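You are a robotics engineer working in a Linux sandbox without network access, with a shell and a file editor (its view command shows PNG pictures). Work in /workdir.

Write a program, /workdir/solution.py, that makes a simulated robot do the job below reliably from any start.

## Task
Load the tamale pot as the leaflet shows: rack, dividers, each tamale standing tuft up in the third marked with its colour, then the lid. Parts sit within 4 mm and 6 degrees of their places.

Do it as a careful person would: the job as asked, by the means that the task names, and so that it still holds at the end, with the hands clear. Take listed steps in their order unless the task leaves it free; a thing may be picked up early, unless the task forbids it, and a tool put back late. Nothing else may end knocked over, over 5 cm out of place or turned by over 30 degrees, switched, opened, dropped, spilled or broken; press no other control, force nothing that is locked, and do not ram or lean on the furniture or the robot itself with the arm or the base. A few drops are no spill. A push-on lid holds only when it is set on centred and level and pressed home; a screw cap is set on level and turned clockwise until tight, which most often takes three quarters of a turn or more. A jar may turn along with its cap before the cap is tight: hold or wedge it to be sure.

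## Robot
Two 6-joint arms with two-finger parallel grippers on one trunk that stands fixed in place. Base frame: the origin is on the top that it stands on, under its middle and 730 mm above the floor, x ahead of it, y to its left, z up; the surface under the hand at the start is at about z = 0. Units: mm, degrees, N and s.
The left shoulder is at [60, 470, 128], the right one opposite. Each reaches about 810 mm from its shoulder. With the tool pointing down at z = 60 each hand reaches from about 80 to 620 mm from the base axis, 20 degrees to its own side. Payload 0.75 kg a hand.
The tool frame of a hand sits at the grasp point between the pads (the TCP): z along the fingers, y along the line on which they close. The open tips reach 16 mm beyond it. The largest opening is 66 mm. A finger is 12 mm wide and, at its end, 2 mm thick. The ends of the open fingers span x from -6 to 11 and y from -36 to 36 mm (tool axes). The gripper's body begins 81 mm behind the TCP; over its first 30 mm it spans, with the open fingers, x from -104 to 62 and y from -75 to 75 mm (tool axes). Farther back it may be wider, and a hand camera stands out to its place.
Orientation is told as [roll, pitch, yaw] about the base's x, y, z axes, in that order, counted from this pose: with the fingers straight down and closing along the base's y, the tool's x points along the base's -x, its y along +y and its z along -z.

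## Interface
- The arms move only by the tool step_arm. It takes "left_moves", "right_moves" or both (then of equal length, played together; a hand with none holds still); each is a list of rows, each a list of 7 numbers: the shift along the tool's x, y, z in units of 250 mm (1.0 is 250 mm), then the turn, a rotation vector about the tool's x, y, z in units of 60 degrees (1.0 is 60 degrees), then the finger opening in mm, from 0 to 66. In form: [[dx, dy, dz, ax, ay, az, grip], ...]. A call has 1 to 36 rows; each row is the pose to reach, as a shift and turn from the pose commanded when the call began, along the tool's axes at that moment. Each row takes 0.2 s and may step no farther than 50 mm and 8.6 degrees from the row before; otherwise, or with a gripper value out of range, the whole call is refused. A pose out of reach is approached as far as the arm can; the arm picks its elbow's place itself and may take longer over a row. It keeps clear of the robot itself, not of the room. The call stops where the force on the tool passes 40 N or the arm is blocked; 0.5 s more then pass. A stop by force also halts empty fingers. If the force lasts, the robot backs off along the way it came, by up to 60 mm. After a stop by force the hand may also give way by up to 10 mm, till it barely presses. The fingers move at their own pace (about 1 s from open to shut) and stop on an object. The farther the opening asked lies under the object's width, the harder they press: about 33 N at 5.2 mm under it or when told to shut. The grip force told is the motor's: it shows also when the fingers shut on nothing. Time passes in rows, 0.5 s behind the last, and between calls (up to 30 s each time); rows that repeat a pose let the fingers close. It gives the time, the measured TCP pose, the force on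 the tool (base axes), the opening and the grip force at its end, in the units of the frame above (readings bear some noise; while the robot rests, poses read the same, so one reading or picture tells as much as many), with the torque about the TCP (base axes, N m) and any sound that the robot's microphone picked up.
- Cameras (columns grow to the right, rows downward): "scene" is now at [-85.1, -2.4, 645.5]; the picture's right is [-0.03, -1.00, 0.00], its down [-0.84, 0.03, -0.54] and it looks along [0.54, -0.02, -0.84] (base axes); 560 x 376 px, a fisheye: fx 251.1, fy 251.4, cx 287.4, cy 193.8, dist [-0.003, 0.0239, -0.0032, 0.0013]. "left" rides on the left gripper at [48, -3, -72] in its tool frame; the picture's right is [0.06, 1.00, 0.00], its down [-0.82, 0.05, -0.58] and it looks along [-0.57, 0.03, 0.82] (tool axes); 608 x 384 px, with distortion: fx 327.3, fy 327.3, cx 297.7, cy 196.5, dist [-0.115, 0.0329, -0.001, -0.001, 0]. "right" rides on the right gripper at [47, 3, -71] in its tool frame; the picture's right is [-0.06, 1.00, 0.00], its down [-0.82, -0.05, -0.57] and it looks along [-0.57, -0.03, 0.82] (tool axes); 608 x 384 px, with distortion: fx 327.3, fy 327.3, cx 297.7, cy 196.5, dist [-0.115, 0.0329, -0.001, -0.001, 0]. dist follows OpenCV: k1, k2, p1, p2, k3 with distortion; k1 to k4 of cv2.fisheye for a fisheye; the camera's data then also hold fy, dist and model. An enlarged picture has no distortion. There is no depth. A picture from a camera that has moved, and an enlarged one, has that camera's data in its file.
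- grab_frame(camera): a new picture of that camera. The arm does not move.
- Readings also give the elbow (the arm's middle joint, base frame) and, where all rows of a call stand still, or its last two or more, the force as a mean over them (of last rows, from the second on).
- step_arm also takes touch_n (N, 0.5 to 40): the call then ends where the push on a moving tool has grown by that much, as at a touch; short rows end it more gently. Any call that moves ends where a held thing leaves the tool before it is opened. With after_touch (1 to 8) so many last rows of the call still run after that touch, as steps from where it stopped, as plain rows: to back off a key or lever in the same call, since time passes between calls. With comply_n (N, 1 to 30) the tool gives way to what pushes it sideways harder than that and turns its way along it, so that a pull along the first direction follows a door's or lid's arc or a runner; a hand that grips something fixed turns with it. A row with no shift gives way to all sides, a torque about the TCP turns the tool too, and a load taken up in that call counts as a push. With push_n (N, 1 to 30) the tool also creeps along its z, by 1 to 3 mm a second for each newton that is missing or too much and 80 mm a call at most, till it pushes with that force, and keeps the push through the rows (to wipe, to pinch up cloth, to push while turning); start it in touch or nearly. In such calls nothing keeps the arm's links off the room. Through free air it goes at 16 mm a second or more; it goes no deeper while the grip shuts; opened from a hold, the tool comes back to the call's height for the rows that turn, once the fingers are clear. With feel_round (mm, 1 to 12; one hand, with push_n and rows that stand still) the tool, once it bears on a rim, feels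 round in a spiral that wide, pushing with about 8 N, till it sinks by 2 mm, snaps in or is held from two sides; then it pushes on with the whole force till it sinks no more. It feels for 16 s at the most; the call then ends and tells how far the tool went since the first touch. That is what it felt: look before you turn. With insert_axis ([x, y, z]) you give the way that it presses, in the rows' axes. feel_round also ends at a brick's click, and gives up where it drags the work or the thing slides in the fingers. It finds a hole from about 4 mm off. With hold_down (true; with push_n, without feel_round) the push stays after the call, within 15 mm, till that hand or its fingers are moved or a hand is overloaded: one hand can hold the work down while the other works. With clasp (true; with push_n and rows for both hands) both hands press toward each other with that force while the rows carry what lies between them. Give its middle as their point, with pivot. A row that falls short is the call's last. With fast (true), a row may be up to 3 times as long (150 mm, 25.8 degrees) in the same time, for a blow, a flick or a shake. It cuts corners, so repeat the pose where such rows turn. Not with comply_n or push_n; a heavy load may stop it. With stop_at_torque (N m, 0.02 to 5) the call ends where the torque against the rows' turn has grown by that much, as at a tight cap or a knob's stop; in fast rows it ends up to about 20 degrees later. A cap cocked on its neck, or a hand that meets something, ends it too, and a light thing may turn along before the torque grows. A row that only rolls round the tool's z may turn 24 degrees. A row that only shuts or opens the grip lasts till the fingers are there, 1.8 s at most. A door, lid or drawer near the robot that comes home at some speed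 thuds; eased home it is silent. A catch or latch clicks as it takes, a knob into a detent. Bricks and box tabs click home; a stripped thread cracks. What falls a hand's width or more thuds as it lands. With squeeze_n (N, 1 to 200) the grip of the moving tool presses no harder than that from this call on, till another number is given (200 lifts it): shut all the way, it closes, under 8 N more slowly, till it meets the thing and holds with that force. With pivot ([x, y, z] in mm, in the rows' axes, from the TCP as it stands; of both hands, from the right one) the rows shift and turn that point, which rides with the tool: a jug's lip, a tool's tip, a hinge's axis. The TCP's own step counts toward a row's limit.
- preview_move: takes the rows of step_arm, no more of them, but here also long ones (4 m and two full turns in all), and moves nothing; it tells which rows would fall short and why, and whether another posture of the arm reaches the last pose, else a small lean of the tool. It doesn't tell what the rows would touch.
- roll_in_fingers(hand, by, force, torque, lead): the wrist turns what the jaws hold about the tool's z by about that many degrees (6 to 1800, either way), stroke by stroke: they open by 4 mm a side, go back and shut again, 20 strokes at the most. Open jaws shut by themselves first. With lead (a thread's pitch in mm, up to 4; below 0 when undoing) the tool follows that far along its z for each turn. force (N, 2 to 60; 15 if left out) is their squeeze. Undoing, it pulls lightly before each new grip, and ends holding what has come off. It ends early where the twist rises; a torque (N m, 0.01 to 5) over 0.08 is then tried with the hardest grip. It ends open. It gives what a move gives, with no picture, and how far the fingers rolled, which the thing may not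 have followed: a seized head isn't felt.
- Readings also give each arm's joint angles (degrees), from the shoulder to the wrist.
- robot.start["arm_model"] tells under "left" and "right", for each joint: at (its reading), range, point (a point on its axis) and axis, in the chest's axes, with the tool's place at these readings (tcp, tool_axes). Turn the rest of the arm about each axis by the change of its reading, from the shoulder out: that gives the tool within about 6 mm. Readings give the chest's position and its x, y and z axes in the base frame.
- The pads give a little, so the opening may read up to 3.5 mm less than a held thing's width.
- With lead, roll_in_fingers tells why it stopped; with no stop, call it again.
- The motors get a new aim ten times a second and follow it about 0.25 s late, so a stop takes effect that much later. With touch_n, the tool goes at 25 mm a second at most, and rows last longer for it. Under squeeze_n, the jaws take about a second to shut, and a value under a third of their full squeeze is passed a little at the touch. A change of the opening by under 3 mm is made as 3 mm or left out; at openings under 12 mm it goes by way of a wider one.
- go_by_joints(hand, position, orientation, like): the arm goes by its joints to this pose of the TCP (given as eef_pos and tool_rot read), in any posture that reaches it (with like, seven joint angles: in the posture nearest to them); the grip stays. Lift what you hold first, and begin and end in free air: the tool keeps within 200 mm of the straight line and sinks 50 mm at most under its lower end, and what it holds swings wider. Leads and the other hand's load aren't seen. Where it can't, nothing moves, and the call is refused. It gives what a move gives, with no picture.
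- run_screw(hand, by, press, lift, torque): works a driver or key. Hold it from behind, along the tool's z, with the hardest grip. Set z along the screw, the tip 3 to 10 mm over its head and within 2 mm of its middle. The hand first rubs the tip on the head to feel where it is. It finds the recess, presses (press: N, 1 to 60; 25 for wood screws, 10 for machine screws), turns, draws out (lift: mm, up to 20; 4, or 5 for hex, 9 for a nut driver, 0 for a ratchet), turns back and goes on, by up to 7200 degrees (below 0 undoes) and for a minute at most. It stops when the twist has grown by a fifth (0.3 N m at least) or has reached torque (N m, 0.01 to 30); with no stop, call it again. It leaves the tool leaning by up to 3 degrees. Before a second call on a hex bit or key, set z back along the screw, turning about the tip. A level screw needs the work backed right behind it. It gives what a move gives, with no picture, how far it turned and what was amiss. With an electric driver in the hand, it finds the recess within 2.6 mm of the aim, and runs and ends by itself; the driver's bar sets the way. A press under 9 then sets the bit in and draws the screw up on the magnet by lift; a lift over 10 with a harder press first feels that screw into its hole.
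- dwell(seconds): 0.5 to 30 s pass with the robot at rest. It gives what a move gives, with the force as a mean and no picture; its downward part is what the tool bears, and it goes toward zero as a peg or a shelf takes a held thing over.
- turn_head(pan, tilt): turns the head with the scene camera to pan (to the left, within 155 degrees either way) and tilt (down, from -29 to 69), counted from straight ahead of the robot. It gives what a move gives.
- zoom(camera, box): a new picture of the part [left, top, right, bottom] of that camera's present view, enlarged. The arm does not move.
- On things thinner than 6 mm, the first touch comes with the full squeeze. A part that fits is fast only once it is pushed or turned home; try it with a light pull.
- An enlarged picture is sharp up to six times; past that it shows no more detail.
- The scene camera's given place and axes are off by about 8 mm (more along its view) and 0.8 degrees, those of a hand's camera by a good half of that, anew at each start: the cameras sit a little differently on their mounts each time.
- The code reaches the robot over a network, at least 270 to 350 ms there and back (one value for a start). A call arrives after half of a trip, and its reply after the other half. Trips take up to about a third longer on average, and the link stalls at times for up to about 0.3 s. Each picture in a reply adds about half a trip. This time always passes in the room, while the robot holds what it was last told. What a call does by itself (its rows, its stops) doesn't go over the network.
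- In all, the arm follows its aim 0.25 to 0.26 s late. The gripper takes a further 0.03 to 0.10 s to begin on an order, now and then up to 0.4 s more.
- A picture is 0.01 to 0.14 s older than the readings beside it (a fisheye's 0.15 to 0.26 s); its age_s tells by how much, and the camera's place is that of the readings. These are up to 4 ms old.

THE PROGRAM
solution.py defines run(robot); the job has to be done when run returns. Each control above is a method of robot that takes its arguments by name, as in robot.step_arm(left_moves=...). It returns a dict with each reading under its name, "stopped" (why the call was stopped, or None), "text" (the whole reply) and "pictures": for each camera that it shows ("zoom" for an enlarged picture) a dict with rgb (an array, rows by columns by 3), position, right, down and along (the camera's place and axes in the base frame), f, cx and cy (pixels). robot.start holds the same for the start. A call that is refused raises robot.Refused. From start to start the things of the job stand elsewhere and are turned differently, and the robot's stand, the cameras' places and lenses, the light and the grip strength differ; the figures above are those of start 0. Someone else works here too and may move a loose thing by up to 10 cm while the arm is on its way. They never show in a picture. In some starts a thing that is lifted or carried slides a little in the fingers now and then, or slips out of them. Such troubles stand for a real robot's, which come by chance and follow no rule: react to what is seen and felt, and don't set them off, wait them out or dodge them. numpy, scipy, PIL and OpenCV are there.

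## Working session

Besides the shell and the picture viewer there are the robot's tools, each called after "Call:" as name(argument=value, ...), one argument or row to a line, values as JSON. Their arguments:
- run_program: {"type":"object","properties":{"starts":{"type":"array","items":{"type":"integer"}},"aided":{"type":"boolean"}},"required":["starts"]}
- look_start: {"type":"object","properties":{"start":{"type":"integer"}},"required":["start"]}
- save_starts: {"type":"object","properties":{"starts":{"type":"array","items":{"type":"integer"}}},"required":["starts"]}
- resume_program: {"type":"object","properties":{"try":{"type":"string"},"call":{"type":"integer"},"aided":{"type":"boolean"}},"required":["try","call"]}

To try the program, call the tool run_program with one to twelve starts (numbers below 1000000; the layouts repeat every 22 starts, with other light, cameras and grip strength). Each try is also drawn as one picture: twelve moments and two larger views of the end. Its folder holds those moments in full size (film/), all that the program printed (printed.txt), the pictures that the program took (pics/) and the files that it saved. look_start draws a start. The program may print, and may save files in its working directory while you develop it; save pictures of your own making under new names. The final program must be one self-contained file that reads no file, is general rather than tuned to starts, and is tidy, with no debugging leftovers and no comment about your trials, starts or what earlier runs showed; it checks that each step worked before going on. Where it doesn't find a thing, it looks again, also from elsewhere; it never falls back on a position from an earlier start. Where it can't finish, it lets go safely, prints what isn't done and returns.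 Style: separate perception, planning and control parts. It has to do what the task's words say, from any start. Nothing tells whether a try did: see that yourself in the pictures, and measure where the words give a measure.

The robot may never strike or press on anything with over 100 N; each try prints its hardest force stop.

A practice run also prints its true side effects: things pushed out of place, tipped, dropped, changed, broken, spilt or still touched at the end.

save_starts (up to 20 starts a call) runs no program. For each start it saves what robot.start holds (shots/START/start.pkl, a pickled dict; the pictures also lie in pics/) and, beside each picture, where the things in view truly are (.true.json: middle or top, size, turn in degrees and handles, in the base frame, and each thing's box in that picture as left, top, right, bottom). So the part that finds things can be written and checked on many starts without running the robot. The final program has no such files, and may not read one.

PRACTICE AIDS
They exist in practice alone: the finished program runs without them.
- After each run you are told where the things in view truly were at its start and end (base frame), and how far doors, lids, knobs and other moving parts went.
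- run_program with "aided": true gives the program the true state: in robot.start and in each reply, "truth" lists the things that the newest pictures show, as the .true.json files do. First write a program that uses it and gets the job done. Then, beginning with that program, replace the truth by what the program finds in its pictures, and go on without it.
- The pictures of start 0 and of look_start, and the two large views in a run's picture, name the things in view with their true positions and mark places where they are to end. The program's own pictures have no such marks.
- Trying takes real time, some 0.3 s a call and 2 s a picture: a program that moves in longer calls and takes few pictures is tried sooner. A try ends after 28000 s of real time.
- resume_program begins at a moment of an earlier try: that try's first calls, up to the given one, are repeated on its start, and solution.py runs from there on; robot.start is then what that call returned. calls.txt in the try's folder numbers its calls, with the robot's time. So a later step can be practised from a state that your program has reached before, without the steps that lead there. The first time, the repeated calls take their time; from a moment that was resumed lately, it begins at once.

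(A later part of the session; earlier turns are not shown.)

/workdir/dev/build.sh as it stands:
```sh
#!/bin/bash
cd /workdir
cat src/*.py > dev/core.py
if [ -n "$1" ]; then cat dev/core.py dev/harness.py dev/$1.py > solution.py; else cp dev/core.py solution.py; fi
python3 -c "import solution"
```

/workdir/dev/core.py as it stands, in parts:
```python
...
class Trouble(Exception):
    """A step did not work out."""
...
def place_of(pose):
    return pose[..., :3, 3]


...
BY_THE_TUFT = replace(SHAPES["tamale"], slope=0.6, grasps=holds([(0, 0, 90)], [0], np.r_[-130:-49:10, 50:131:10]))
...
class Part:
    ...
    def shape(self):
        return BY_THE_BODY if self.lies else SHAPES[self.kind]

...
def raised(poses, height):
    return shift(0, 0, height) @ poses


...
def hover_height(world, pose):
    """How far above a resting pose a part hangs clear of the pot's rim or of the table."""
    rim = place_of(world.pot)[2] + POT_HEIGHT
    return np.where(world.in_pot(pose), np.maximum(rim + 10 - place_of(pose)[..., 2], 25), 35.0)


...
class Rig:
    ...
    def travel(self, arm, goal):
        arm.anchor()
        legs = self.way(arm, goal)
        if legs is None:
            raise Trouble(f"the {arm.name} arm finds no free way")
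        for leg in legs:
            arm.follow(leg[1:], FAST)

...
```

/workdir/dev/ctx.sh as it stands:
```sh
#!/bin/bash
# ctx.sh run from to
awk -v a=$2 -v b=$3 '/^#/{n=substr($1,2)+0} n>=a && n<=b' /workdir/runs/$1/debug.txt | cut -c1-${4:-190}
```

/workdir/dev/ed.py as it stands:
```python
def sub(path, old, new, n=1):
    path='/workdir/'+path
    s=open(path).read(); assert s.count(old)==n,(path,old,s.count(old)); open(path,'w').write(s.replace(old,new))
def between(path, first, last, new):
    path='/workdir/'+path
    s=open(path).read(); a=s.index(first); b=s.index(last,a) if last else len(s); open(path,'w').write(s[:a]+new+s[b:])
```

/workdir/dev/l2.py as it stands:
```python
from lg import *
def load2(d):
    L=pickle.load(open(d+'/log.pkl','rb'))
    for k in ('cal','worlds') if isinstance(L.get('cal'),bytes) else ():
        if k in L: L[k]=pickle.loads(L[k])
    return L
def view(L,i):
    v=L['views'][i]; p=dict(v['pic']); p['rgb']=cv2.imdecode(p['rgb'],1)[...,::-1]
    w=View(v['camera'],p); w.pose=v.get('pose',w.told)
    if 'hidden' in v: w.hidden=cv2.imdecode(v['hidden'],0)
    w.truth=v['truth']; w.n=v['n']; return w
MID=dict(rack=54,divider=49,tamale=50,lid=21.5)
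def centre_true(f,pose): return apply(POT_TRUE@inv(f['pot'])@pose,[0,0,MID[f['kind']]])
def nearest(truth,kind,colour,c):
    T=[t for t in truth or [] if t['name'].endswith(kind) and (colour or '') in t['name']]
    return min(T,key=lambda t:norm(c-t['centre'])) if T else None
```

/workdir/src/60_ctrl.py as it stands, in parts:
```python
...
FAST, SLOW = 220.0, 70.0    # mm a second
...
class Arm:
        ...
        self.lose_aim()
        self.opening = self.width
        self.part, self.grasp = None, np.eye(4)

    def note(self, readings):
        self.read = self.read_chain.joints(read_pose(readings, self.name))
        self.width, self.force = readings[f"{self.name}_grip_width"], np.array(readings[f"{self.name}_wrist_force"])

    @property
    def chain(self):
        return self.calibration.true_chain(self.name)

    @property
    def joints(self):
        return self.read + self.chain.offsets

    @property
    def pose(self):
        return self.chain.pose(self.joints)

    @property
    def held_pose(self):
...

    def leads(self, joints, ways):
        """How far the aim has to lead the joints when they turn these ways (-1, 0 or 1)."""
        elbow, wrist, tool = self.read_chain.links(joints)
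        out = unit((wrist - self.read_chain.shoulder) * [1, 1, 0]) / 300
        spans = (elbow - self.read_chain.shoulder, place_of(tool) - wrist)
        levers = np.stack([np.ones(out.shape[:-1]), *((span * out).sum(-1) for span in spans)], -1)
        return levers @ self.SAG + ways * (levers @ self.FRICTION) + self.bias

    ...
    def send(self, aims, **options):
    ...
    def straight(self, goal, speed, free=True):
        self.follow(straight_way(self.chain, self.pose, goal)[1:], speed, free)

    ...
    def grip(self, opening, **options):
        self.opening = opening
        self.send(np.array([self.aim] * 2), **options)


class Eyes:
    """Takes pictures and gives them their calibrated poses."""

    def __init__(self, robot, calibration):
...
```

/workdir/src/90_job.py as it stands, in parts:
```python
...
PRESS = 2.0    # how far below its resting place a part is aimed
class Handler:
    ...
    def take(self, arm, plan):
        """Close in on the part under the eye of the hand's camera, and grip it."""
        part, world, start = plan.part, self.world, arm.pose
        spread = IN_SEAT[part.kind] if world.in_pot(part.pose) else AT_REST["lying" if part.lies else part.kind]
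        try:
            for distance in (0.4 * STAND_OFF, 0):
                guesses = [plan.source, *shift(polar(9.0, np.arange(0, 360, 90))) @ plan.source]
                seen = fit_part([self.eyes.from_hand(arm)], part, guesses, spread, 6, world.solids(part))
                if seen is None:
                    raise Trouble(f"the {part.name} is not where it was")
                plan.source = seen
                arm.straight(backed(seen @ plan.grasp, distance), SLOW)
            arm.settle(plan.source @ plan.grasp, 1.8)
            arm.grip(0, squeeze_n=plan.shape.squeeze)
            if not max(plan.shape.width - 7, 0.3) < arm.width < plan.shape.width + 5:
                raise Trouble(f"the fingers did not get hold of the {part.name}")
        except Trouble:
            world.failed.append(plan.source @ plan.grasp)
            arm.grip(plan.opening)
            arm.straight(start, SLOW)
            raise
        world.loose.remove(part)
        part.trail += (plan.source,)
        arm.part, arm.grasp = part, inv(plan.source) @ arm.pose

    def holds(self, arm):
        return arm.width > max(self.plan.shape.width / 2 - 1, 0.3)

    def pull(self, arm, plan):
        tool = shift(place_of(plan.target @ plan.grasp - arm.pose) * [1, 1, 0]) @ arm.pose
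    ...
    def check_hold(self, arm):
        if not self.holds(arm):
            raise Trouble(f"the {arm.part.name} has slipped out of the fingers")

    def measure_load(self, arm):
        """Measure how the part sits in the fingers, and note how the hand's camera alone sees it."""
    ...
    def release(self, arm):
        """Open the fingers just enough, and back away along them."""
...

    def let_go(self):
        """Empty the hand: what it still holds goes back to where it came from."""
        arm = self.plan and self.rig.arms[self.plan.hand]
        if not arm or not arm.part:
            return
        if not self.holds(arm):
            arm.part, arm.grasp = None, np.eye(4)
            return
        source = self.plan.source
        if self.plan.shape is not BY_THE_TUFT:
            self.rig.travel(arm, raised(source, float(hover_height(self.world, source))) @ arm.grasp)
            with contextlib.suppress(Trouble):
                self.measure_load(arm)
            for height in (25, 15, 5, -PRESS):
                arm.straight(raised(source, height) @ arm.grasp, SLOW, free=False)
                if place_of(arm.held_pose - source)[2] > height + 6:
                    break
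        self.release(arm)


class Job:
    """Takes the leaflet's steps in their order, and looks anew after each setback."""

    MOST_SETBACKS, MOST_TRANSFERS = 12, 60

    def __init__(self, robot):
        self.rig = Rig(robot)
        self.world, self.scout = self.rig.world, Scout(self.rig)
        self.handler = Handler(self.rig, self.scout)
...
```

```bash
cd /workdir && dev/ctx.sh 021_start22 390 400 200; sed -n 389,397p runs/021_start22/calls.txt; cd dev; python3 - <<'E'
from l2 import *
L=load2('/workdir/runs/021_start22')
for m in L['moves']:
    if 386<=m['n']<=399: print(m['n'],m['path'][0],m['path'][-1],m['read'])
print(L['start']['arm_model']['right']['range'])
E
```

```text
#390 621s !! Setback: the right arm did not get through: stopped in row 5 (right hand): the held thing left the tool; the commanded pose is now the measured one
#392 623s     travel right [ 309. -467.   54.] miss [ 0.2 -0.2  0.1] w 0.0
#393 624s     straight z 44 miss [ 4.1 -1.3  4.7] [ 0.4 -1.  -0.5] w 0.0 F [ 1.4 -4.1 14.8]
#394 625s     straight z 34 miss [ 8.9 -1.4 12. ] [ 0.6 -2.  -1.4] w 0.0 F [ 3.  -1.  29.8]
   [call 395: right hand out of reach, approached as far as the arm can: row 1 (row 1: the arm can't take that pose from this posture; short by 0.0 mm and 4.0 degrees)]
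#395 628s !! Setback: the right arm did not get through: out of reach
#397 632s     travel right [ 300. -560.  340.] miss [ 0.6  0.8 -0. ] w 10.0
#399 632s   pot v142 146 0.91 [-0.2  0.5 -0.2]
389 617.9 s step_arm
390 620.6 s step_arm
391 621.7 s go_by_joints
392 622.9 s step_arm
393 624.0 s step_arm
394 625.1 s step_arm
395 627.7 s step_arm
396 628.8 s go_by_joints
397 632.5 s step_arm
386 [-36.11   6.81 126.72  36.17  78.42  36.04] [-33.1   10.42 131.35  40.55  71.9   32.81] [-33.08  10.34 131.21  40.34  71.83  32.96]
388 [-32.59  10.74 131.71  40.95  71.1   32.59] [-30.06  12.98 133.97  44.24  67.51  30.5 ] [-30.18  13.07 133.82  44.23  67.52  30.46]
392 [-30.01   6.55 133.17  42.39  72.62  35.46] [-29.96   6.79 133.02  42.54  72.6   35.63] [-29.98   6.71 133.04  42.57  72.52  35.63]
393 [-29.97   7.31 133.18  42.7   72.01  35.14] [-29.96   8.52 133.43  42.98  70.99  34.15] [-30.29   8.07 132.98  43.71  71.52  33.9 ]
394 [-30.21   8.61 133.19  43.64  71.    33.59] [-29.96  10.3  133.77  43.46  69.41  32.66] [-30.36   8.71 133.02  45.12  70.5   32.88]
397 [-30.21   7.2  130.85  43.62  72.47  31.22] [-20.99 -22.54  91.29   1.69 100.03  -0.79] [-20.57 -22.28  91.05   1.43 100.34  -0.31]
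[[-175.0, 175.0], [-104.0, 70.0], [0.0, 0.0], [2.0, 178.0], [-175.0, 175.0], [-105.0, 126.0], [-175.0, 175.0]]
```

```bash
cd /workdir && export OMP_NUM_THREADS=1 && python3 - <<'E'
import sys; sys.path.insert(0,'dev')
from ed import *
between('src/90_job.py','    def let_go(self):','class Job:','''    def put_back(self, arm):
        source = self.plan.source
        self.rig.travel(arm, raised(source, float(hover_height(self.world, source))) @ arm.grasp)
        with contextlib.suppress(Trouble):
            self.measure_load(arm)
        for height in (24, 18, 12, 6, 2, -PRESS):
            if arm.is_empty or place_of(arm.held_pose - source)[2] > max(height + 12, hover_height(self.world, source) + 6):
                break
            arm.straight(raised(source, height) @ arm.grasp, SLOW, free=False)
            if place_of(arm.held_pose - source)[2] > height + 5:
                break

    def let_go(self):
        """Empty the hand: what it still holds goes back to where it came from."""
        arm = self.plan and self.rig.arms[self.plan.hand]
        if not arm or not arm.part:
            return
        arm.rest()
        if not arm.is_empty and self.plan.shape is not BY_THE_TUFT:
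            self.put_back(arm)
        if arm.is_empty:
            arm.part, arm.grasp = None, np.eye(4)
            arm.straight(raised(arm.pose, 40), SLOW)
        else:
            self.release(arm)


''')
sub('src/90_job.py','''            if arm.is_empty or place_of(arm.held_pose - source)[2] > max(height + 12, hover_height(self.world, source) + 6):
                break
            arm.straight(raised(source, height) @ arm.grasp, SLOW, free=False)
            if place_of(arm.held_pose - source)[2] > height + 5:
                break
''','''            if arm.is_empty:
                break
            arm.straight(raised(source, height) @ arm.grasp, SLOW, free=False)
            if place_of(arm.held_pose - source)[2] > height + 5:
                break
''')
sub('src/90_job.py','''    def holds(self, arm):
        return arm.width > max(self.plan.shape.width / 2 - 1, 0.3)

''','')
sub('src/90_job.py','''        if not self.holds(arm):
            raise Trouble(f"the {arm.part.name} has slipped out of the fingers")''','''        if arm.is_empty or arm.width < self.plan.shape.width - 8:
            raise Trouble(f"the {arm.part.name} has slipped")''')
sub('src/90_job.py','''            if not max(plan.shape.width - 7, 0.3) < arm.width < plan.shape.width + 5:''','''            if arm.is_empty or not -7 < arm.width - plan.shape.width < 5:''')
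sub('src/60_ctrl.py','''    def leads(self''','''    @property
    def is_empty(self):
        """Whether the fingers have shut on nothing."""
        return self.width < 0.35

    def leads(self''')
sub('src/60_ctrl.py','''        self.send(np.array([self.aim] * 2), **options)
''','''        self.send(np.array([self.aim] * 2), **options)

    def rest(self):
        """Let the fingers come to a stand."""
        self.note(self.robot.dwell(seconds=2))
''')
E
grep -ho "w 0\.[0-9]\|width 0\.[0-9]" runs/0{15,18,19,20,21}_*/debug.txt | sort | uniq -c; grep -h "grip 0" runs/0{15,18,19,20,21}_*/debug.txt | awk '{print $(NF-4), int($(NF-2)), int($NF)}' | sort | uniq -c | awk '{printf "%s:%s w%s f%s; ", $1,$2,$3,$4}'
```

```text
    146 w 0.0
    197 w 0.1
    118 w 0.2
     65 w 0.3
     62 w 0.4
     44 w 0.5
     58 w 0.6
     55 w 0.7
    394 w 0.8
    149 w 0.9
      1 width 0.6
      3 width 0.7
     33 width 0.8
     18 width 0.9
2:30} w0 f27; 4:30} w0 f28; 2:30} w0 f30; 3:30} w0 f31; 21:30} w0 f32; 23:30} w0 f33; 6:30} w1 f21; 2:30} w1 f22; 6:30} w1 f23; 6:30} w1 f24; 3:30} w1 f27; 4:30} w1 f28; 1:30} w1 f31; 1:30} w1 f32; 3:30} w1 f33; 1:30} w28 f21; 1:30} w28 f22; 2:30} w28 f24; 1:30} w28 f27; 3:30} w28 f28; 1:30} w28 f31; 7:30} w28 f32; 7:30} w28 f33; 2:30} w31 f21; 3:30} w31 f23; 2:30} w31 f24; 2:30} w31 f27; 2:30} w31 f28; 1:30} w31 f31; 7:30} w31 f32; 10:30} w31 f33; 5:6} w17 f4; 12:6} w17 f5; 13:6} w17 f6; 6:6} w18 f3; 50:6} w18 f4; 93:6} w18 f5; 36:6} w18 f6; 2:6} w18 f7; 4:6} w19 f3; 19:6} w19 f4; 24:6} w19 f5; 9:6} w19 f6; 1:6} w20 f5; 1:6} w35 f4; 12:6} w35 f5; 10:6} w35 f6; 8:6} w36 f3; 33:6} w36 f4; 25:6} w36 f5; 8:6} w36 f6; 4:6} w37 f4; 2:6} w37 f5; 
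```

```bash
cd /workdir && python3 - <<'E'
import re,glob,collections,numpy as np
held=collections.Counter(); empty=collections.Counter()
for f in sorted(glob.glob('/workdir/runs/0[12]*/debug.txt')):
    div=False; hold=False; ws=[]; slipped=False
    for l in open(f):
        if 'TAKE' in l: div='divider' in l; hold=False; slipped=False
        if 'grip 0 ' in l: hold=True
        elif ' grip ' in l: hold=False
        if 'Setback' in l: slipped=True
        m=re.search(r' w (\d+\.\d)',l)
        if m and float(m[1])<3:
            if div and hold and not slipped: held[m[1]]+=1; ws.append(float(m[1]))
            else: empty[m[1]]+=1
    if ws and min(ws)<0.55: print(f[13:-10],min(ws),np.median(ws),max(ws))
print(sorted(held.items())); print(sorted(empty.items()))
E
```

```text
/012_start5 0.0 0.8 0.8
[('0.0', 15), ('0.6', 34), ('0.7', 59), ('0.8', 430), ('0.9', 174), ('1.0', 194), ('1.1', 88), ('1.2', 29)]
[('0.0', 33)]
```

```bash
cd /workdir && sed -i 's/return self.width < 0.35/return self.width < 0.3/' src/60_ctrl.py && dev/build.sh none
```

```text
(no output)
```

Call:
run_program(
  starts=[29,42,30,22,44,53,57,59,61,56],
  aided=true,
)

```text
start 29: the program ran to its end; ended at 779 s after 499 calls; force stops 0; side effects: none; picture: runs/022_start29/film.png
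truly, at the start (base frame, mm): steaming rack middle [249.0, 213.0, 63.0], turned -90.0 degrees; divider middle [447.0, -170.0, 58.0], turned 0.0 degrees; divider middle [447.0, -240.0, 58.0], turned 0.0 degrees; divider middle [447.0, -310.0, 58.0], turned 0.0 degrees; green tamale middle [118.0, -203.0, 50.0], turned 110.0 degrees; green tamale middle [189.0, -120.0, 59.0], turned 58.0 degrees; green tamale middle [118.0, -307.0, 50.0], turned -89.0 degrees; red tamale middle [265.0, -468.0, 20.0], turned -180.0 degrees; red tamale middle [350.0, -196.0, 59.0], turned -160.0 degrees; red tamale middle [443.0, -375.0, 59.0], turned -148.0 degrees; pink tamale middle [66.0, -77.0, 50.0], turned 46.0 degrees; pink tamale middle [82.0, 70.0, 19.0], turned -88.0 degrees; pink tamale middle [318.0, -292.0, 59.0], turned -10.0 degrees; tamale pot lid middle [492.0, 359.0, 31.0], turned 71.0 degrees; milk fudge middle [230.0, 701.0, 9.0], turned 176.0 degrees
truly, at the end (base frame, mm): steaming rack middle [332.0, -1.0, 67.0], turned -90.0 degrees; divider middle [309.0, -43.0, 88.0], turned 60.0 degrees; divider middle [309.0, 39.0, 88.0], turned 120.0 degrees; divider middle [379.0, -1.0, 88.0], turned 0.0 degrees; green tamale middle [325.0, -68.0, 89.0], turned 112.0 degrees; green tamale middle [352.0, -37.0, 89.0], turned 49.0 degrees; green tamale middle [391.0, -29.0, 89.0], turned -149.0 degrees; red tamale middle [352.0, 32.0, 89.0], turned -47.0 degrees; red tamale middle [395.0, 26.0, 89.0], turned -152.0 degrees; red tamale middle [323.0, 65.0, 89.0], turned -118.0 degrees; pink tamale middle [278.0, -40.0, 89.0], turned 106.0 degrees; pink tamale middle [268.0, 455.0, 50.0], turned -117.0 degrees; pink tamale middle [280.0, 37.0, 89.0], turned 70.0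 degrees; tamale pot lid middle [492.0, 359.0, 31.0], turned 71.0 degrees; milk fudge middle [230.0, 701.0, 9.0], turned 176.0 degrees; coconut bar middle [90.0, 691.0, 9.0], turned -175.0 degrees
Setback: the left arm finds no free way
Setback: the left arm finds no free way
Setback: the left arm finds no free way
Setback: the left arm finds no free way
Setback: the left arm finds no free way
Setback: the left arm finds no free way
Setback: the left arm finds no free way
Setback: the left arm finds no free way
Setback: the left arm finds no free way
Setback: the left arm finds no free way
Setback: the left arm finds no free way
Setback: the left arm finds no free way
Not done, not in place: pink tamale, lid

start 42: the program ran to its end; ended at 863 s after 545 calls; force stops 0; side effects: none; picture: runs/022_start42/film.png
truly, at the start (base frame, mm): steaming rack middle [249.0, 213.0, 63.0], turned -90.0 degrees; divider middle [447.0, -170.0, 58.0], turned 0.0 degrees; divider middle [447.0, -240.0, 58.0], turned 0.0 degrees; divider middle [447.0, -310.0, 58.0], turned 0.0 degrees; green tamale middle [79.0, -138.0, 20.0], turned -91.0 degrees; green tamale middle [74.0, 65.0, 50.0], turned -41.0 degrees; green tamale middle [-6.0, -269.0, 50.0], turned 6.0 degrees; red tamale middle [279.0, -381.0, 59.0], turned 0.0 degrees; red tamale middle [354.0, -172.0, 59.0], turned 40.0 degrees; red tamale middle [498.0, -381.0, 59.0], turned -176.0 degrees; pink tamale middle [179.0, -54.0, 59.0], turned -134.0 degrees; pink tamale middle [227.0, -173.0, 59.0], turned 99.0 degrees; pink tamale middle [342.0, -242.0, 59.0], turned -74.0 degrees; tamale pot lid middle [501.0, 330.0, 31.0], turned -84.0 degrees; milk fudge middle [230.0, 701.0,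 9.0], turned 176.0 degrees; tamale pot middle [332.0, -2.0, 80.0], turned -90.0 degrees
truly, at the end (base frame, mm): tamale pot lid middle [331.0, -2.0, 166.0], turned -125.0 degrees; milk fudge middle [230.0, 701.0, 9.0], turned 176.0 degrees; coconut bar middle [90.0, 691.0, 9.0], turned -175.0 degrees; pink gift box right inner wall middle [120.0, 768.0, 1.0], turned to 0.0 degrees (shut 90.0, open 0.0); pink gift box right lid wing middle [280.0, 839.0, 1.0], turned to 0.0 degrees (shut 90.0, open 0.0); pink gift box right back ear middle [198.0, 829.0, 1.0], turned to 0.0 degrees (shut 90.0, open 0.0)
truly, parts that move: pink gift box right inner wall turns from 90 (shut) to 0 (open) degrees: 0 at the start, 0 to 0 on the way, 0 at the end; pink gift box right lid wing turns from 90 (shut) to 0 (open) degrees: 0 at the start, 0 to 0 on the way, 0 at the end; pink gift box right back ear turns from 90 (shut) to 0 (open) degrees: 0 at the start, 0 to 0 on the way, 0 at the end
Done: the pot is loaded and the lid is on.

start 30: the program ran to its end; ended at 841 s after 556 calls; force stops 0; side effects: none; picture: runs/022_start30/film.png
truly, at the start (base frame, mm): steaming rack middle [165.0, 263.0, 61.0], turned 162.0 degrees; divider middle [447.0, -170.0, 58.0], turned 0.0 degrees; divider middle [447.0, -240.0, 58.0], turned 0.0 degrees; divider middle [447.0, -310.0, 58.0], turned 0.0 degrees; green tamale middle [190.0, -122.0, 59.0], turned 119.0 degrees; green tamale middle [33.0, -204.0, 50.0], turned 174.0 degrees; green tamale middle [262.0, -473.0, 19.0], turned 5.0 degrees; red tamale middle [273.0, -242.0, 59.0], turned -52.0 degrees; red tamale middle [342.0, -172.0, 59.0], turned 98.0 degrees; red tamale middle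 [528.0, -470.0, 20.0], turned 179.0 degrees; pink tamale middle [172.0, -319.0, 59.0], turned -103.0 degrees; pink tamale middle [193.0, -252.0, 59.0], turned -55.0 degrees; pink tamale middle [342.0, -242.0, 59.0], turned -74.0 degrees; tamale pot lid middle [420.0, 290.0, 31.0], turned -90.0 degrees; milk fudge middle [230.0, 701.0, 9.0], turned 176.0 degrees; tamale pot middle [332.0, -2.0, 80.0], turned -90.0 degrees
truly, at the end (base frame, mm): tamale pot lid middle [332.0, -2.0, 166.0], turned -120.0 degrees; milk fudge middle [230.0, 701.0, 9.0], turned 176.0 degrees; coconut bar middle [90.0, 691.0, 9.0], turned -175.0 degrees; pink gift box right inner wall middle [120.0, 768.0, 1.0], turned to 0.0 degrees (shut 90.0, open 0.0); pink gift box right lid wing middle [280.0, 839.0, 1.0], turned to 0.0 degrees (shut 90.0, open 0.0); pink gift box right back ear middle [198.0, 829.0, 1.0], turned to 0.0 degrees (shut 90.0, open 0.0)
truly, parts that move: pink gift box right inner wall turns from 90 (shut) to 0 (open) degrees: 0 at the start, 0 to 0 on the way, 0 at the end; pink gift box right lid wing turns from 90 (shut) to 0 (open) degrees: 0 at the start, 0 to 0 on the way, 0 at the end; pink gift box right back ear turns from 90 (shut) to 0 (open) degrees: 0 at the start, 0 to 0 on the way, 0 at the end
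Done: the pot is loaded and the lid is on.

start 22: the program ran to its end; ended at 946 s after 580 calls; force stops 0; side effects: none; picture: runs/022_start22/film.png
truly, at the start (base frame, mm): steaming rack middle [200.0, 234.0, 61.0], turned -173.0 degrees; divider middle [447.0, -170.0, 58.0], turned 0.0 degrees; divider middle [447.0, -240.0, 58.0], turned 0.0 degrees; divider middle [447.0, -310.0, 58.0], turned 0.0 degrees; green tamale middle [313.0, -466.0, 19.0], turned -179.0 degrees; green tamale middle [76.0, -336.0, 20.0], turned 90.0 degrees; green tamale middle [309.0, -312.0, 59.0], turned -20.0 degrees; red tamale middle [122.0, -119.0, 50.0], turned -177.0 degrees; red tamale middle [477.0, -85.0, 59.0], turned 92.0 degrees; red tamale middle [474.0, -378.0, 59.0], turned 99.0 degrees; pink tamale middle [61.0, -251.0, 50.0], turned 36.0 degrees; pink tamale middle [263.0, -248.0, 59.0], turned -169.0 degrees; pink tamale middle [342.0, -242.0, 59.0], turned -74.0 degrees; tamale pot lid middle [485.0, 336.0, 31.0], turned 13.0 degrees; milk fudge middle [230.0, 701.0, 9.0], turned 176.0 degrees
truly, at the end (base frame, mm): tamale pot lid middle [331.0, -1.0, 166.0], turned -28.0 degrees; milk fudge middle [230.0, 701.0, 9.0], turned 176.0 degrees; coconut bar middle [90.0, 691.0, 9.0], turned -175.0 degrees; pink gift box right inner wall middle [120.0, 768.0, 1.0], turned to 0.0 degrees (shut 90.0, open 0.0); pink gift box right lid wing middle [280.0, 839.0, 1.0], turned to 0.0 degrees (shut 90.0, open 0.0); pink gift box right back ear middle [198.0, 829.0, 1.0], turned to 0.0 degrees (shut 90.0, open 0.0)
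truly, parts that move: pink gift box right inner wall turns from 90 (shut) to 0 (open) degrees: 0 at the start, 0 to 0 on the way, 0 at the end; pink gift box right lid wing turns from 90 (shut) to 0 (open) degrees: 0 at the start, 0 to 0 on the way, 0 at the end; pink gift box right back ear turns from 90 (shut) to 0 (open) degrees: 0 at the start, 0 to 0 on the way, 0 at the end
Setback: the right arm did not get through: stopped in row 9 (right hand): the held thing left the tool; the commanded pose is now the measured one
Done: the pot is loaded and the lid is on.

start 44: the program ran to its end; ended at 900 s after 574 calls; force stops 0; side effects: none; picture: runs/022_start44/film.png
truly, at the start (base frame, mm): steaming rack middle [200.0, 234.0, 61.0], turned -173.0 degrees; divider middle [447.0, -170.0, 58.0], turned 0.0 degrees; divider middle [447.0, -240.0, 58.0], turned 0.0 degrees; divider middle [447.0, -310.0, 58.0], turned 0.0 degrees; green tamale middle [313.0, -465.0, 19.0], turned -179.0 degrees; green tamale middle [76.0, -336.0, 20.0], turned 90.0 degrees; green tamale middle [309.0, -312.0, 59.0], turned -20.0 degrees; red tamale middle [122.0, -118.0, 50.0], turned -177.0 degrees; red tamale middle [477.0, -85.0, 59.0], turned 92.0 degrees; red tamale middle [474.0, -378.0, 59.0], turned 99.0 degrees; pink tamale middle [61.0, -251.0, 50.0], turned 36.0 degrees; pink tamale middle [263.0, -248.0, 59.0], turned -169.0 degrees; pink tamale middle [342.0, -242.0, 59.0], turned -74.0 degrees; tamale pot lid middle [485.0, 336.0, 31.0], turned 13.0 degrees; milk fudge middle [230.0, 701.0, 9.0], turned 176.0 degrees; coconut bar middle [90.0, 691.0, 9.0], turned -175.0 degrees
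truly, at the end (base frame, mm): tamale pot lid middle [332.0, -2.0, 166.0], turned -28.0 degrees; milk fudge middle [230.0, 701.0, 9.0], turned 176.0 degrees; coconut bar middle [90.0, 691.0, 9.0], turned -175.0 degrees; pink gift box right inner wall middle [120.0, 768.0, 1.0], turned to 0.0 degrees (shut 90.0, open 0.0); pink gift box right lid wing middle [280.0, 839.0, 1.0], turned to 0.0 degrees (shut 90.0, open 0.0); pink gift box right back ear middle [198.0, 829.0, 1.0], turned to 0.0 degrees (shut 90.0, open 0.0)
truly, parts that move: pink gift box right inner wall turns from 90 (shut) to 0 (open) degrees: 0 at the start, 0 to 0 on the way, 0 at the end; pink gift box right lid wing turns from 90 (shut) to 0 (open) degrees: 0 at the start, 0 to 0 on the way, 0 at the end; pink gift box right back ear turns from 90 (shut) to 0 (open) degrees: 0 at the start, 0 to 0 on the way, 0 at the end
Setback: the right arm did not get through: stopped in row 6 (right hand): the held thing left the tool; the commanded pose is now the measured one
Done: the pot is loaded and the lid is on.

start 53: the program ran to its end; ended at 438 s after 293 calls; force stops 0; side effects: none; picture: runs/022_start53/film.png
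truly, at the start (base frame, mm): steaming rack middle [227.0, 270.0, 63.0], turned -72.0 degrees; divider middle [447.0, -170.0, 58.0], turned 0.0 degrees; divider middle [447.0, -240.0, 58.0], turned 0.0 degrees; divider middle [447.0, -310.0, 58.0], turned 0.0 degrees; green tamale middle [54.0, -306.0, 50.0], turned -164.0 degrees; green tamale middle [230.0, -474.0, 19.0], turned 4.0 degrees; green tamale middle [90.0, 27.0, 50.0], turned -34.0 degrees; red tamale middle [31.0, -120.0, 50.0], turned -28.0 degrees; red tamale middle [342.0, -172.0, 59.0], turned 98.0 degrees; red tamale middle [321.0, -376.0, 59.0], turned -62.0 degrees; pink tamale middle [203.0, -274.0, 59.0], turned 103.0 degrees; pink tamale middle [184.0, -26.0, 59.0], turned -135.0 degrees; pink tamale middle [325.0, -288.0, 59.0], turned 71.0 degrees; tamale pot lid middle [475.0, 372.0, 31.0], turned 69.0 degrees; milk fudge middle [230.0, 701.0, 9.0], turned 176.0 degrees; tamale pot middle [332.0, -2.0, 80.0], turned -90.0 degrees
truly, at the end (base frame, mm): steaming rack middle [269.0, 182.0, 63.0], turned -72.0 degrees; divider middle [447.0, -170.0, 58.0], turned 0.0 degrees; divider middle [447.0, -240.0, 58.0], turned 0.0 degrees; divider middle [447.0, -310.0, 58.0], turned 0.0 degrees; green tamale middle [54.0, -306.0, 50.0], turned -164.0 degrees; green tamale middle [230.0, -474.0, 19.0], turned 4.0 degrees; green tamale middle [90.0, 27.0, 50.0], turned -34.0 degrees; red tamale middle [31.0, -120.0, 50.0], turned -28.0 degrees; red tamale middle [342.0, -172.0, 59.0], turned 98.0 degrees; red tamale middle [321.0, -376.0, 59.0], turned -62.0 degrees; pink tamale middle [203.0, -274.0, 59.0], turned 103.0 degrees; pink tamale middle [184.0, -26.0, 59.0], turned -135.0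 degrees; pink tamale middle [325.0, -288.0, 59.0], turned 71.0 degrees; tamale pot lid middle [475.0, 372.0, 31.0], turned 69.0 degrees; milk fudge middle [230.0, 701.0, 9.0], turned 176.0 degrees; coconut bar middle [90.0, 691.0, 9.0], turned -175.0 degrees
Setback: the rack is not where it was
Setback: no rack is within reach
Setback: no rack is within reach
Setback: no rack is within reach
Setback: no rack is within reach
Setback: no rack is within reach
Setback: no rack is within reach
Setback: no rack is within reach
Setback: no rack is within reach
Setback: no rack is within reach
Setback: no rack is within reach
Setback: no rack is within reach
Not done, not in place: rack, divider, divider, divider, pink tamale, pink tamale, pink tamale, red tamale, red tamale, red tamale, green tamale, green tamale, green tamale, lid

start 57: the program ran to its end; ended at 799 s after 520 calls; force stops 0; side effects: none; picture: runs/022_start57/film.png
truly, at the start (base frame, mm): steaming rack middle [249.0, 213.0, 63.0], turned -90.0 degrees; divider middle [447.0, -170.0, 58.0], turned 0.0 degrees; divider middle [447.0, -240.0, 58.0], turned 0.0 degrees; divider middle [447.0, -310.0, 58.0], turned 0.0 degrees; green tamale middle [229.0, -466.0, 19.0], turned 179.0 degrees; green tamale middle [297.0, -235.0, 59.0], turned 140.0 degrees; green tamale middle [79.0, -161.0, 50.0], turned -41.0 degrees; red tamale middle [178.0, -98.0, 59.0], turned 101.0 degrees; red tamale middle [476.0, -114.0, 59.0], turned 60.0 degrees; red tamale middle [593.0, -350.0, 19.0], turned 92.0 degrees; pink tamale middle [87.0, 49.0, 50.0], turned -63.0 degrees; pink tamale middle [293.0, -319.0, 59.0], turned 144.0 degrees; pink tamale middle [432.0, -366.0, 59.0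], turned -59.0 degrees; tamale pot lid middle [420.0, 290.0, 31.0], turned -90.0 degrees; tamale pot middle [332.0, -2.0, 80.0], turned -90.0 degrees; milk fudge middle [230.0, 701.0, 9.0], turned 176.0 degrees
truly, at the end (base frame, mm): tamale pot lid middle [333.0, -1.0, 166.0], turned -130.0 degrees; milk fudge middle [230.0, 701.0, 9.0], turned 176.0 degrees; coconut bar middle [90.0, 691.0, 9.0], turned -175.0 degrees; pink gift box right inner wall middle [120.0, 768.0, 1.0], turned to 0.0 degrees (shut 90.0, open 0.0); pink gift box right lid wing middle [280.0, 839.0, 1.0], turned to 0.0 degrees (shut 90.0, open 0.0); pink gift box right back ear middle [198.0, 829.0, 1.0], turned to 0.0 degrees (shut 90.0, open 0.0)
truly, parts that move: pink gift box right inner wall turns from 90 (shut) to 0 (open) degrees: 0 at the start, 0 to 0 on the way, 0 at the end; pink gift box right lid wing turns from 90 (shut) to 0 (open) degrees: 0 at the start, 0 to 0 on the way, 0 at the end; pink gift box right back ear turns from 90 (shut) to 0 (open) degrees: 0 at the start, 0 to 0 on the way, 0 at the end
Done: the pot is loaded and the lid is on.

start 59: the program ran to its end; ended at 1069 s after 642 calls; force stops 0; side effects: none; picture: runs/022_start59/film.png
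truly, at the start (base frame, mm): steaming rack middle [249.0, 213.0, 63.0], turned -90.0 degrees; divider middle [447.0, -170.0, 58.0], turned 0.0 degrees; divider middle [447.0, -240.0, 58.0], turned 0.0 degrees; divider middle [447.0, -310.0, 58.0], turned 0.0 degrees; green tamale middle [262.0, -268.0, 59.0], turned 159.0 degrees; green tamale middle [197.0, -77.0, 59.0], turned 136.0 degrees; green tamale middle [71.0, -136.0, 20.0], turned 90.0 degrees; red tamale middle [174.0, -240.0, 59.0], turned 13.0 degrees; red tamale middle [466.0, 90.0, 59.0], turned -77.0 degrees; red tamale middle [274.0, -476.0, 20.0], turned 0.0 degrees; pink tamale middle [174.0, -324.0, 59.0], turned 164.0 degrees; pink tamale middle [203.0, -478.0, 19.0], turned -5.0 degrees; pink tamale middle [376.0, -476.0, 19.0], turned -176.0 degrees; tamale pot lid middle [420.0, 290.0, 31.0], turned -90.0 degrees; milk fudge middle [230.0, 701.0, 9.0], turned 176.0 degrees; tamale pot middle [332.0, -2.0, 80.0], turned -90.0 degrees
truly, at the end (base frame, mm): steaming rack middle [332.0, -2.0, 67.0], turned -89.0 degrees; divider middle [362.0, -143.0, 10.0], turned 13.0 degrees; divider middle [309.0, 40.0, 88.0], turned 120.0 degrees; divider middle [380.0, -1.0, 88.0], turned 0.0 degrees; green tamale middle [262.0, -268.0, 59.0], turned 159.0 degrees; green tamale middle [197.0, -77.0, 59.0], turned 136.0 degrees; green tamale middle [71.0, -136.0, 20.0], turned 90.0 degrees; red tamale middle [174.0, -240.0, 59.0], turned 13.0 degrees; red tamale middle [466.0, 90.0, 59.0], turned -77.0 degrees; red tamale middle [274.0, -476.0, 20.0], turned 0.0 degrees; pink tamale middle [174.0, -324.0, 59.0], turned 164.0 degrees; pink tamale middle [203.0, -478.0, 19.0], turned -5.0 degrees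; pink tamale middle [376.0, -476.0, 19.0], turned -176.0 degrees; tamale pot lid middle [420.0, 290.0, 31.0], turned -90.0 degrees; milk fudge middle [230.0, 701.0, 9.0], turned 176.0 degrees; coconut bar middle [90.0, 691.0, 9.0], turned -175.0 degrees
Setback: the right arm did not get through: stopped in row 6 (right hand): the held thing left the tool; the commanded pose is now the measured one
Setback: no divider is within reach
Setback: no divider is within reach
Setback: no divider is within reach
Setback: no divider is within reach
Setback: no divider is within reach
Setback: no divider is within reach
Setback: no divider is within reach
Setback: no divider is within reach
Setback: no divider is within reach
Setback: no divider is within reach
Setback: no divider is within reach
Not done, not in place: divider, pink tamale, pink tamale, pink tamale, red tamale, red tamale, red tamale, green tamale, green tamale, green tamale, lid

start 61: the program ran to its end; ended at 845 s after 518 calls; force stops 0; side effects: none; picture: runs/022_start61/film.png
truly, at the start (base frame, mm): steaming rack middle [162.0, 248.0, 58.0], turned 99.0 degrees; divider middle [447.0, -170.0, 58.0], turned 0.0 degrees; divider middle [447.0, -240.0, 58.0], turned 0.0 degrees; divider middle [447.0, -310.0, 58.0], turned 0.0 degrees; green tamale middle [218.0, -203.0, 59.0], turned 30.0 degrees; green tamale middle [167.0, -102.0, 59.0], turned 115.0 degrees; green tamale middle [60.0, -205.0, 50.0], turned 73.0 degrees; red tamale middle [215.0, -466.0, 19.0], turned 1.0 degrees; red tamale middle [475.0, -8.0, 59.0], turned 32.0 degrees; red tamale middle [332.0, -374.0, 59.0], turned -32.0 degrees; pink tamale middle [296.0, -167.0, 59.0], turned -179.0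 degrees; pink tamale middle [178.0, 78.0, 59.0], turned 37.0 degrees; pink tamale middle [423.0, -477.0, 20.0], turned -179.0 degrees; tamale pot lid middle [410.0, 350.0, 31.0], turned -23.0 degrees; milk fudge middle [230.0, 701.0, 9.0], turned 176.0 degrees
truly, at the end (base frame, mm): tamale pot lid middle [333.0, -2.0, 166.0], turned -63.0 degrees; milk fudge middle [230.0, 701.0, 9.0], turned 176.0 degrees; coconut bar middle [90.0, 691.0, 9.0], turned -175.0 degrees; pink gift box right inner wall middle [120.0, 768.0, 1.0], turned to 0.0 degrees (shut 90.0, open 0.0); pink gift box right lid wing middle [280.0, 839.0, 1.0], turned to 0.0 degrees (shut 90.0, open 0.0); pink gift box right back ear middle [198.0, 829.0, 1.0], turned to 0.0 degrees (shut 90.0, open 0.0)
truly, parts that move: pink gift box right inner wall turns from 90 (shut) to 0 (open) degrees: 0 at the start, 0 to 0 on the way, 0 at the end; pink gift box right lid wing turns from 90 (shut) to 0 (open) degrees: 0 at the start, 0 to 0 on the way, 0 at the end; pink gift box right back ear turns from 90 (shut) to 0 (open) degrees: 0 at the start, 0 to 0 on the way, 0 at the end
Done: the pot is loaded and the lid is on.

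start 56: the program ran to its end; ended at 836 s after 557 calls; force stops 0; side effects: none; picture: runs/022_start56/film.png
truly, at the start (base frame, mm): steaming rack middle [168.0, 268.0, 58.0], turned 98.0 degrees; divider middle [447.0, -170.0, 58.0], turned 0.0 degrees; divider middle [447.0, -240.0, 58.0], turned 0.0 degrees; divider middle [447.0, -310.0, 58.0], turned 0.0 degrees; green tamale middle [189.0, -142.0, 59.0], turned 127.0 degrees; green tamale middle [249.0, -247.0, 59.0], turned -69.0 degrees; green tamale middle [72.0, -311.0, 20.0], turned -88.0 degrees; red tamale middle [175.0, 4.0, 59.0], turned 44.0 degrees; red tamale middle [342.0, -172.0, 59.0], turned 98.0 degrees; red tamale middle [363.0, -358.0, 59.0], turned 69.0 degrees; pink tamale middle [49.0, -128.0, 50.0], turned -97.0 degrees; pink tamale middle [272.0, -172.0, 59.0], turned -121.0 degrees; pink tamale middle [446.0, -363.0, 59.0], turned 160.0 degrees; tamale pot lid middle [420.0, 290.0, 31.0], turned -90.0 degrees; milk fudge middle [230.0, 701.0, 9.0], turned 176.0 degrees; tamale pot middle [332.0, -2.0, 80.0], turned -90.0 degrees
truly, at the end (base frame, mm): tamale pot lid middle [332.0, -1.0, 166.0], turned -122.0 degrees; milk fudge middle [230.0, 701.0, 9.0], turned 176.0 degrees; coconut bar middle [90.0, 691.0, 9.0], turned -175.0 degrees; pink gift box right inner wall middle [120.0, 768.0, 1.0], turned to 0.0 degrees (shut 90.0, open 0.0); pink gift box right lid wing middle [280.0, 839.0, 1.0], turned to 0.0 degrees (shut 90.0, open 0.0); pink gift box right back ear middle [198.0, 829.0, 1.0], turned to 0.0 degrees (shut 90.0, open 0.0)
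truly, parts that move: pink gift box right inner wall turns from 90 (shut) to 0 (open) degrees: 0 at the start, 0 to 0 on the way, 0 at the end; pink gift box right lid wing turns from 90 (shut) to 0 (open) degrees: 0 at the start, 0 to 0 on the way, 0 at the end; pink gift box right back ear turns from 90 (shut) to 0 (open) degrees: 0 at the start, 0 to 0 on the way, 0 at the end
Setback: the left arm did not get through: stopped in row 6 (left hand): the held thing left the tool; the commanded pose is now the measured one
Done: the pot is loaded and the lid is on.
```

```bash
cd /workdir && for r in 022_start22 022_start44 022_start56 022_start59; do echo == $r; n=$(grep -m1 "left the tool" runs/$r/debug.txt | sed 's/.*call \([0-9]*\).*/\1/'); awk -v b=$n '/^#/{n=substr($1,2)+0} n<=b && /TAKE/{t=$0} END{print t}' runs/$r/debug.txt | cut -c1-120; dev/ctx.sh $r $((n-3)) $((n)) 130 | grep -v Setback; grep "SURVEY" runs/$r/debug.txt | sed -n 2p | cut -c1-200; done; echo; echo == 29;  n=$(grep -m1 "Setback" runs/022_start29/debug.txt | sed 's/^#\([0-9]*\).*/\1/'); grep TAKE runs/022_start29/debug.txt | tail -3 | cut -c1-150; dev/ctx.sh 022_start29 $((n-6)) $((n+1)) 170; echo == 53; grep -v "travel\|straight" runs/022_start53/debug.txt | sed -n 1,26p | cut -c1-200
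```

```text
== 022_start22
#457 718s TAKE green tamale right PULL cost 13.7 lean 90 [ 125. -337.   20.] -> [  75. -251.   20.]
#464 743s     straight z 32 miss [-0.1  0.3  1.1] [ 0.2 -0.1  0.3] w 36.2 F [0.5 1.1 2.3]
#465 745s   grip 0 {'squeeze_n': 6} width 19.0 force 5.4
#466 746s     straight z 39 miss [0.2 0.1 1.2] [ 0.1 -0.  -0.1] w 19.0 F [ 0.8 -0.8 -4.4]
   [call 467 stopped: stopped in row 9 (right hand): the held thing left the tool; the commanded pose is now the measured one]
#497 790s SURVEY lid [483 335  32]; green tamale [  26 -278   20] lies MISSING -
== 022_start44
#389 581s TAKE green tamale right  cost 4.1 lean 45 [ 309. -417.   20.] -> [ 430. -480.    0.]
#397 598s   grip 0 {'squeeze_n': 6} width 36.1 force 6.0
#398 600s     straight z 55 miss [-1.3 -0.5  0.3] [-0.4  0.1  0. ] w 36.1 F [-0.3  0.3 -5.2]
   [call 400 stopped: stopped in row 6 (right hand): the held thing left the tool; the commanded pose is now the measured one]
#430 639s SURVEY lid [483 335  32]; green tamale [  76 -336   20] lies; green tamale [ 260 -476   20] lies MISSING -
== 022_start56
#492 737s TAKE lid left  cost 4.5 lean 15 [419. 286.  11.] -> [334.  -5. 144.]
#500 754s   fit77 take lid 27 1.00 x1 d [ 0.3 -0.1 -0.  -0.2  0.3 -0. ] true [420. 290.  31.] err [ 2.4 -0.6 -2.1] tilt 0.4/0
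#501 756s     straight z 51 miss [0.1 0.4 0. ] [0.  0.1 0.1] w 54.2 F [-0.2 -1.   2.8]
#502 757s   grip 0 {'squeeze_n': 30} width 28.8 force 30.5
   [call 503 stopped: stopped in row 6 (left hand): the held thing left the tool; the commanded pose is now the measured one]
#533 795s SURVEY lid [417 289  32] MISSING -
== 022_start59
#165 246s TAKE divider right  cost 3.3 lean 5 [ 448. -172.    9.] -> [310. -43.  38.]
#173 259s   grip 0 {'squeeze_n': 30} width 0.9 force 31.8
#174 261s     straight z 139 miss [-0.9  0.1 -1.9] [-0.   0.4  0.1] w 0.9 F [ 0.6  0.4 -4.5]
   [call 176 stopped: stopped in row 6 (right hand): the held thing left the tool; the commanded pose is now the measured one]
#220 337s SURVEY lid [419 289  31]; green tamale [ 261 -268   59]; red tamale [ 173 -240   59]; pink tamale [ 375 -475   20] lies; red tamale [ 273 -475   19] lies; pink tamale [ 173 -324   59]; pink 

== 29
#449 700s TAKE pink tamale left PULL cost 5.6 lean 70 [ 80. 140.  30.] -> [ 50. 192.  30.]
#464 723s TAKE pink tamale left  cost 3.9 lean 45 [ 49. 186.  29.] -> [270. 460.   0.]
#486 763s TAKE pink tamale left  cost 4.2 lean 15 [262. 455.  -2.] -> [292.  -0.  37.]
#481 756s   slid? False v166 27 0.35 true [283. 464.  75.] err [-13.7  -5.4 -10.9] tilt 0.2/19
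#482 758s     straight z 53 miss [-0.4 -0.2 -0.9] [ 0.1 -0.2 -0.1] w 36.2 F [1.1 0.1 2.3]
#483 760s   grip 45 {} width 45.2 force 0.1
#484 762s     straight z 64 miss [-0.7  0.6 -0.9] [ 0.4  0.2 -0. ] w 45.2 F [-4.5 -1.9  1. ]
#485 763s     straight z 80 miss [-1.   0.4  0.1] [0.3 0.  0.1] w 63.2 F [-4.8 -3.   0.3]
#486 763s   fit67 check pink tamale 62 0.73 x1 d [-9.4  2.1 -2.  -0.3  0.2  0. ] true [268. 455.  50.] err [-8.1 -0.7 -2.1] tilt 0.3/0
#486 763s TAKE pink tamale left  cost 4.2 lean 15 [262. 455.  -2.] -> [292.  -0.  37.]
#487 765s !! Setback: the left arm finds no free way
#488 766s !! Setback: the left arm finds no free way
== 53
#72 115s   fit0 confirm rack 95 0.93 x1 d [-2.8 -1.4  4.5  0.1 -0.1  2. ] true [227. 270.  63.] err [-1.  -0.2  1.5] tilt 0.2/0 dyaw -0.3
#73 115s   fit1 confirm lid 92 0.93 x1 d [ 7.4  2.8  1.9  0.4 -0.3  0. ] true [475. 372.  31.] err [-2.9 -1.4  1.4] tilt 0.5/0
#74 115s   fit2 confirm divider 51 1.00 x1 d [ 3.6 -3.6  0.  -1.9  0.2 -0.2] true [ 447. -310.   58.] err [-2.   0.2  0. ] tilt 1.9/2 dyaw -0.1
#75 115s   fit3 confirm divider 49 0.98 x1 d [ 6.4 -3.6  0.  -1.9  0.2 -0.2] true [ 447. -240.   58.] err [-1.8  0.1  0. ] tilt 1.9/2 dyaw -0.1
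#76 115s   fit4 confirm divider 48 0.96 x1 d [ 8.6 -3.9  0.1 -2.   0.2 -0.1] true [ 447. -170.   58.] err [-1.8 -0.2  0.1] tilt 2.0/2 dyaw -0.0
#76 115s SURVEY rack [226 270  64]; lid [472 371  32]; divider [ 445 -310   58]; divider [ 445 -240   58]; divider [ 445 -170   58]; pink tamale [ 324 -288   59]; pink tamale [ 202 -274   59]; pink ta
#76 115s TAKE rack left  cost 3.2 lean 15 [224. 271.  10.] -> [331.  -0.  11.]
#79 143s   pot v35 155 0.97 [ 0. -0.  0.]
#80 143s   fit5 take rack NONE 7 0.13 x5 d [-11.4   1.7   0.7   0.6   0.7  -0.1] true [269. 182.  63.] err [-39.   98.5   2.3] tilt 1.1/0 dyaw -0.3
#81 146s   grip 56 {} width 55.9 force 0.1
#82 147s !! Setback: the rack is not where it was
#86 151s   pot v38 157 0.98 [0.1 0.  0. ]
#86 151s INSPECTED .............. []
#99 151s   fit6 confirm rack 93 0.91 x1 d [-2.7 -1.   3.7  0.1 -0.1 -1.9] true [269. 182.  63.] err [-0.3 -0.2  0.7] tilt 0.2/0 dyaw -0.1
#100 151s   fit7 confirm lid 91 0.92 x1 d [ 7.5  2.8  1.8  0.4 -0.3  0. ] true [475. 372.  31.] err [-2.9 -1.3  1.3] tilt 0.5/0
#101 151s   fit8 confirm divider 51 1.00 x1 d [ 3.6 -3.6  0.  -1.9  0.2 -0.2] true [ 447. -310.   58.] err [-2.   0.2  0. ] tilt 1.9/2 dyaw -0.1
#102 151s   fit9 confirm divider 48 0.98 x1 d [ 6.4 -3.6  0.  -1.9  0.2 -0.2] true [ 447. -240.   58.] err [-1.9  0.1  0. ] tilt 1.9/2 dyaw -0.1
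#103 151s   fit10 confirm divider 47 0.96 x1 d [ 8.4 -3.9  0.1 -1.9  0.2 -0.1] true [ 447. -170.   58.] err [-2.  -0.1  0.1] tilt 1.9/2 dyaw -0.1
#103 151s SURVEY rack [269 182  64]; lid [472 371  32]; divider [ 445 -310   58]; divider [ 445 -240   58]; divider [ 445 -170   58]; pink tamale [ 324 -288   59]; pink tamale [ 202 -274   59]; pink t
#103 151s !! Setback: no rack is within reach
#105 151s   pot v57 156 0.97 [0.1 0.  0. ]
#105 151s INSPECTED .............. []
#118 151s   fit11 confirm rack 93 0.91 x1 d [-2.7 -1.   3.7  0.1 -0.1 -1.9] true [269. 182.  63.] err [-0.3 -0.2  0.7] tilt 0.2/0 dyaw -0.1
#119 151s   fit12 confirm lid 91 0.92 x1 d [ 7.5  2.8  1.9  0.4 -0.3  0. ] true [475. 372.  31.] err [-2.9 -1.4  1.4] tilt 0.5/0
#120 151s   fit13 confirm divider 51 1.00 x1 d [ 3.6 -3.5  0.  -1.8  0.2 -0.2] true [ 447. -310.   58.] err [-2.   0.2  0. ] tilt 1.9/2 dyaw -0.1
#121 151s   fit14 confirm divider 49 1.00 x1 d [ 6.4 -3.6  0.  -1.9  0.2 -0.2] true [ 447. -240.   58.] err [-1.9  0.1  0. ] tilt 1.9/2 dyaw -0.1
```

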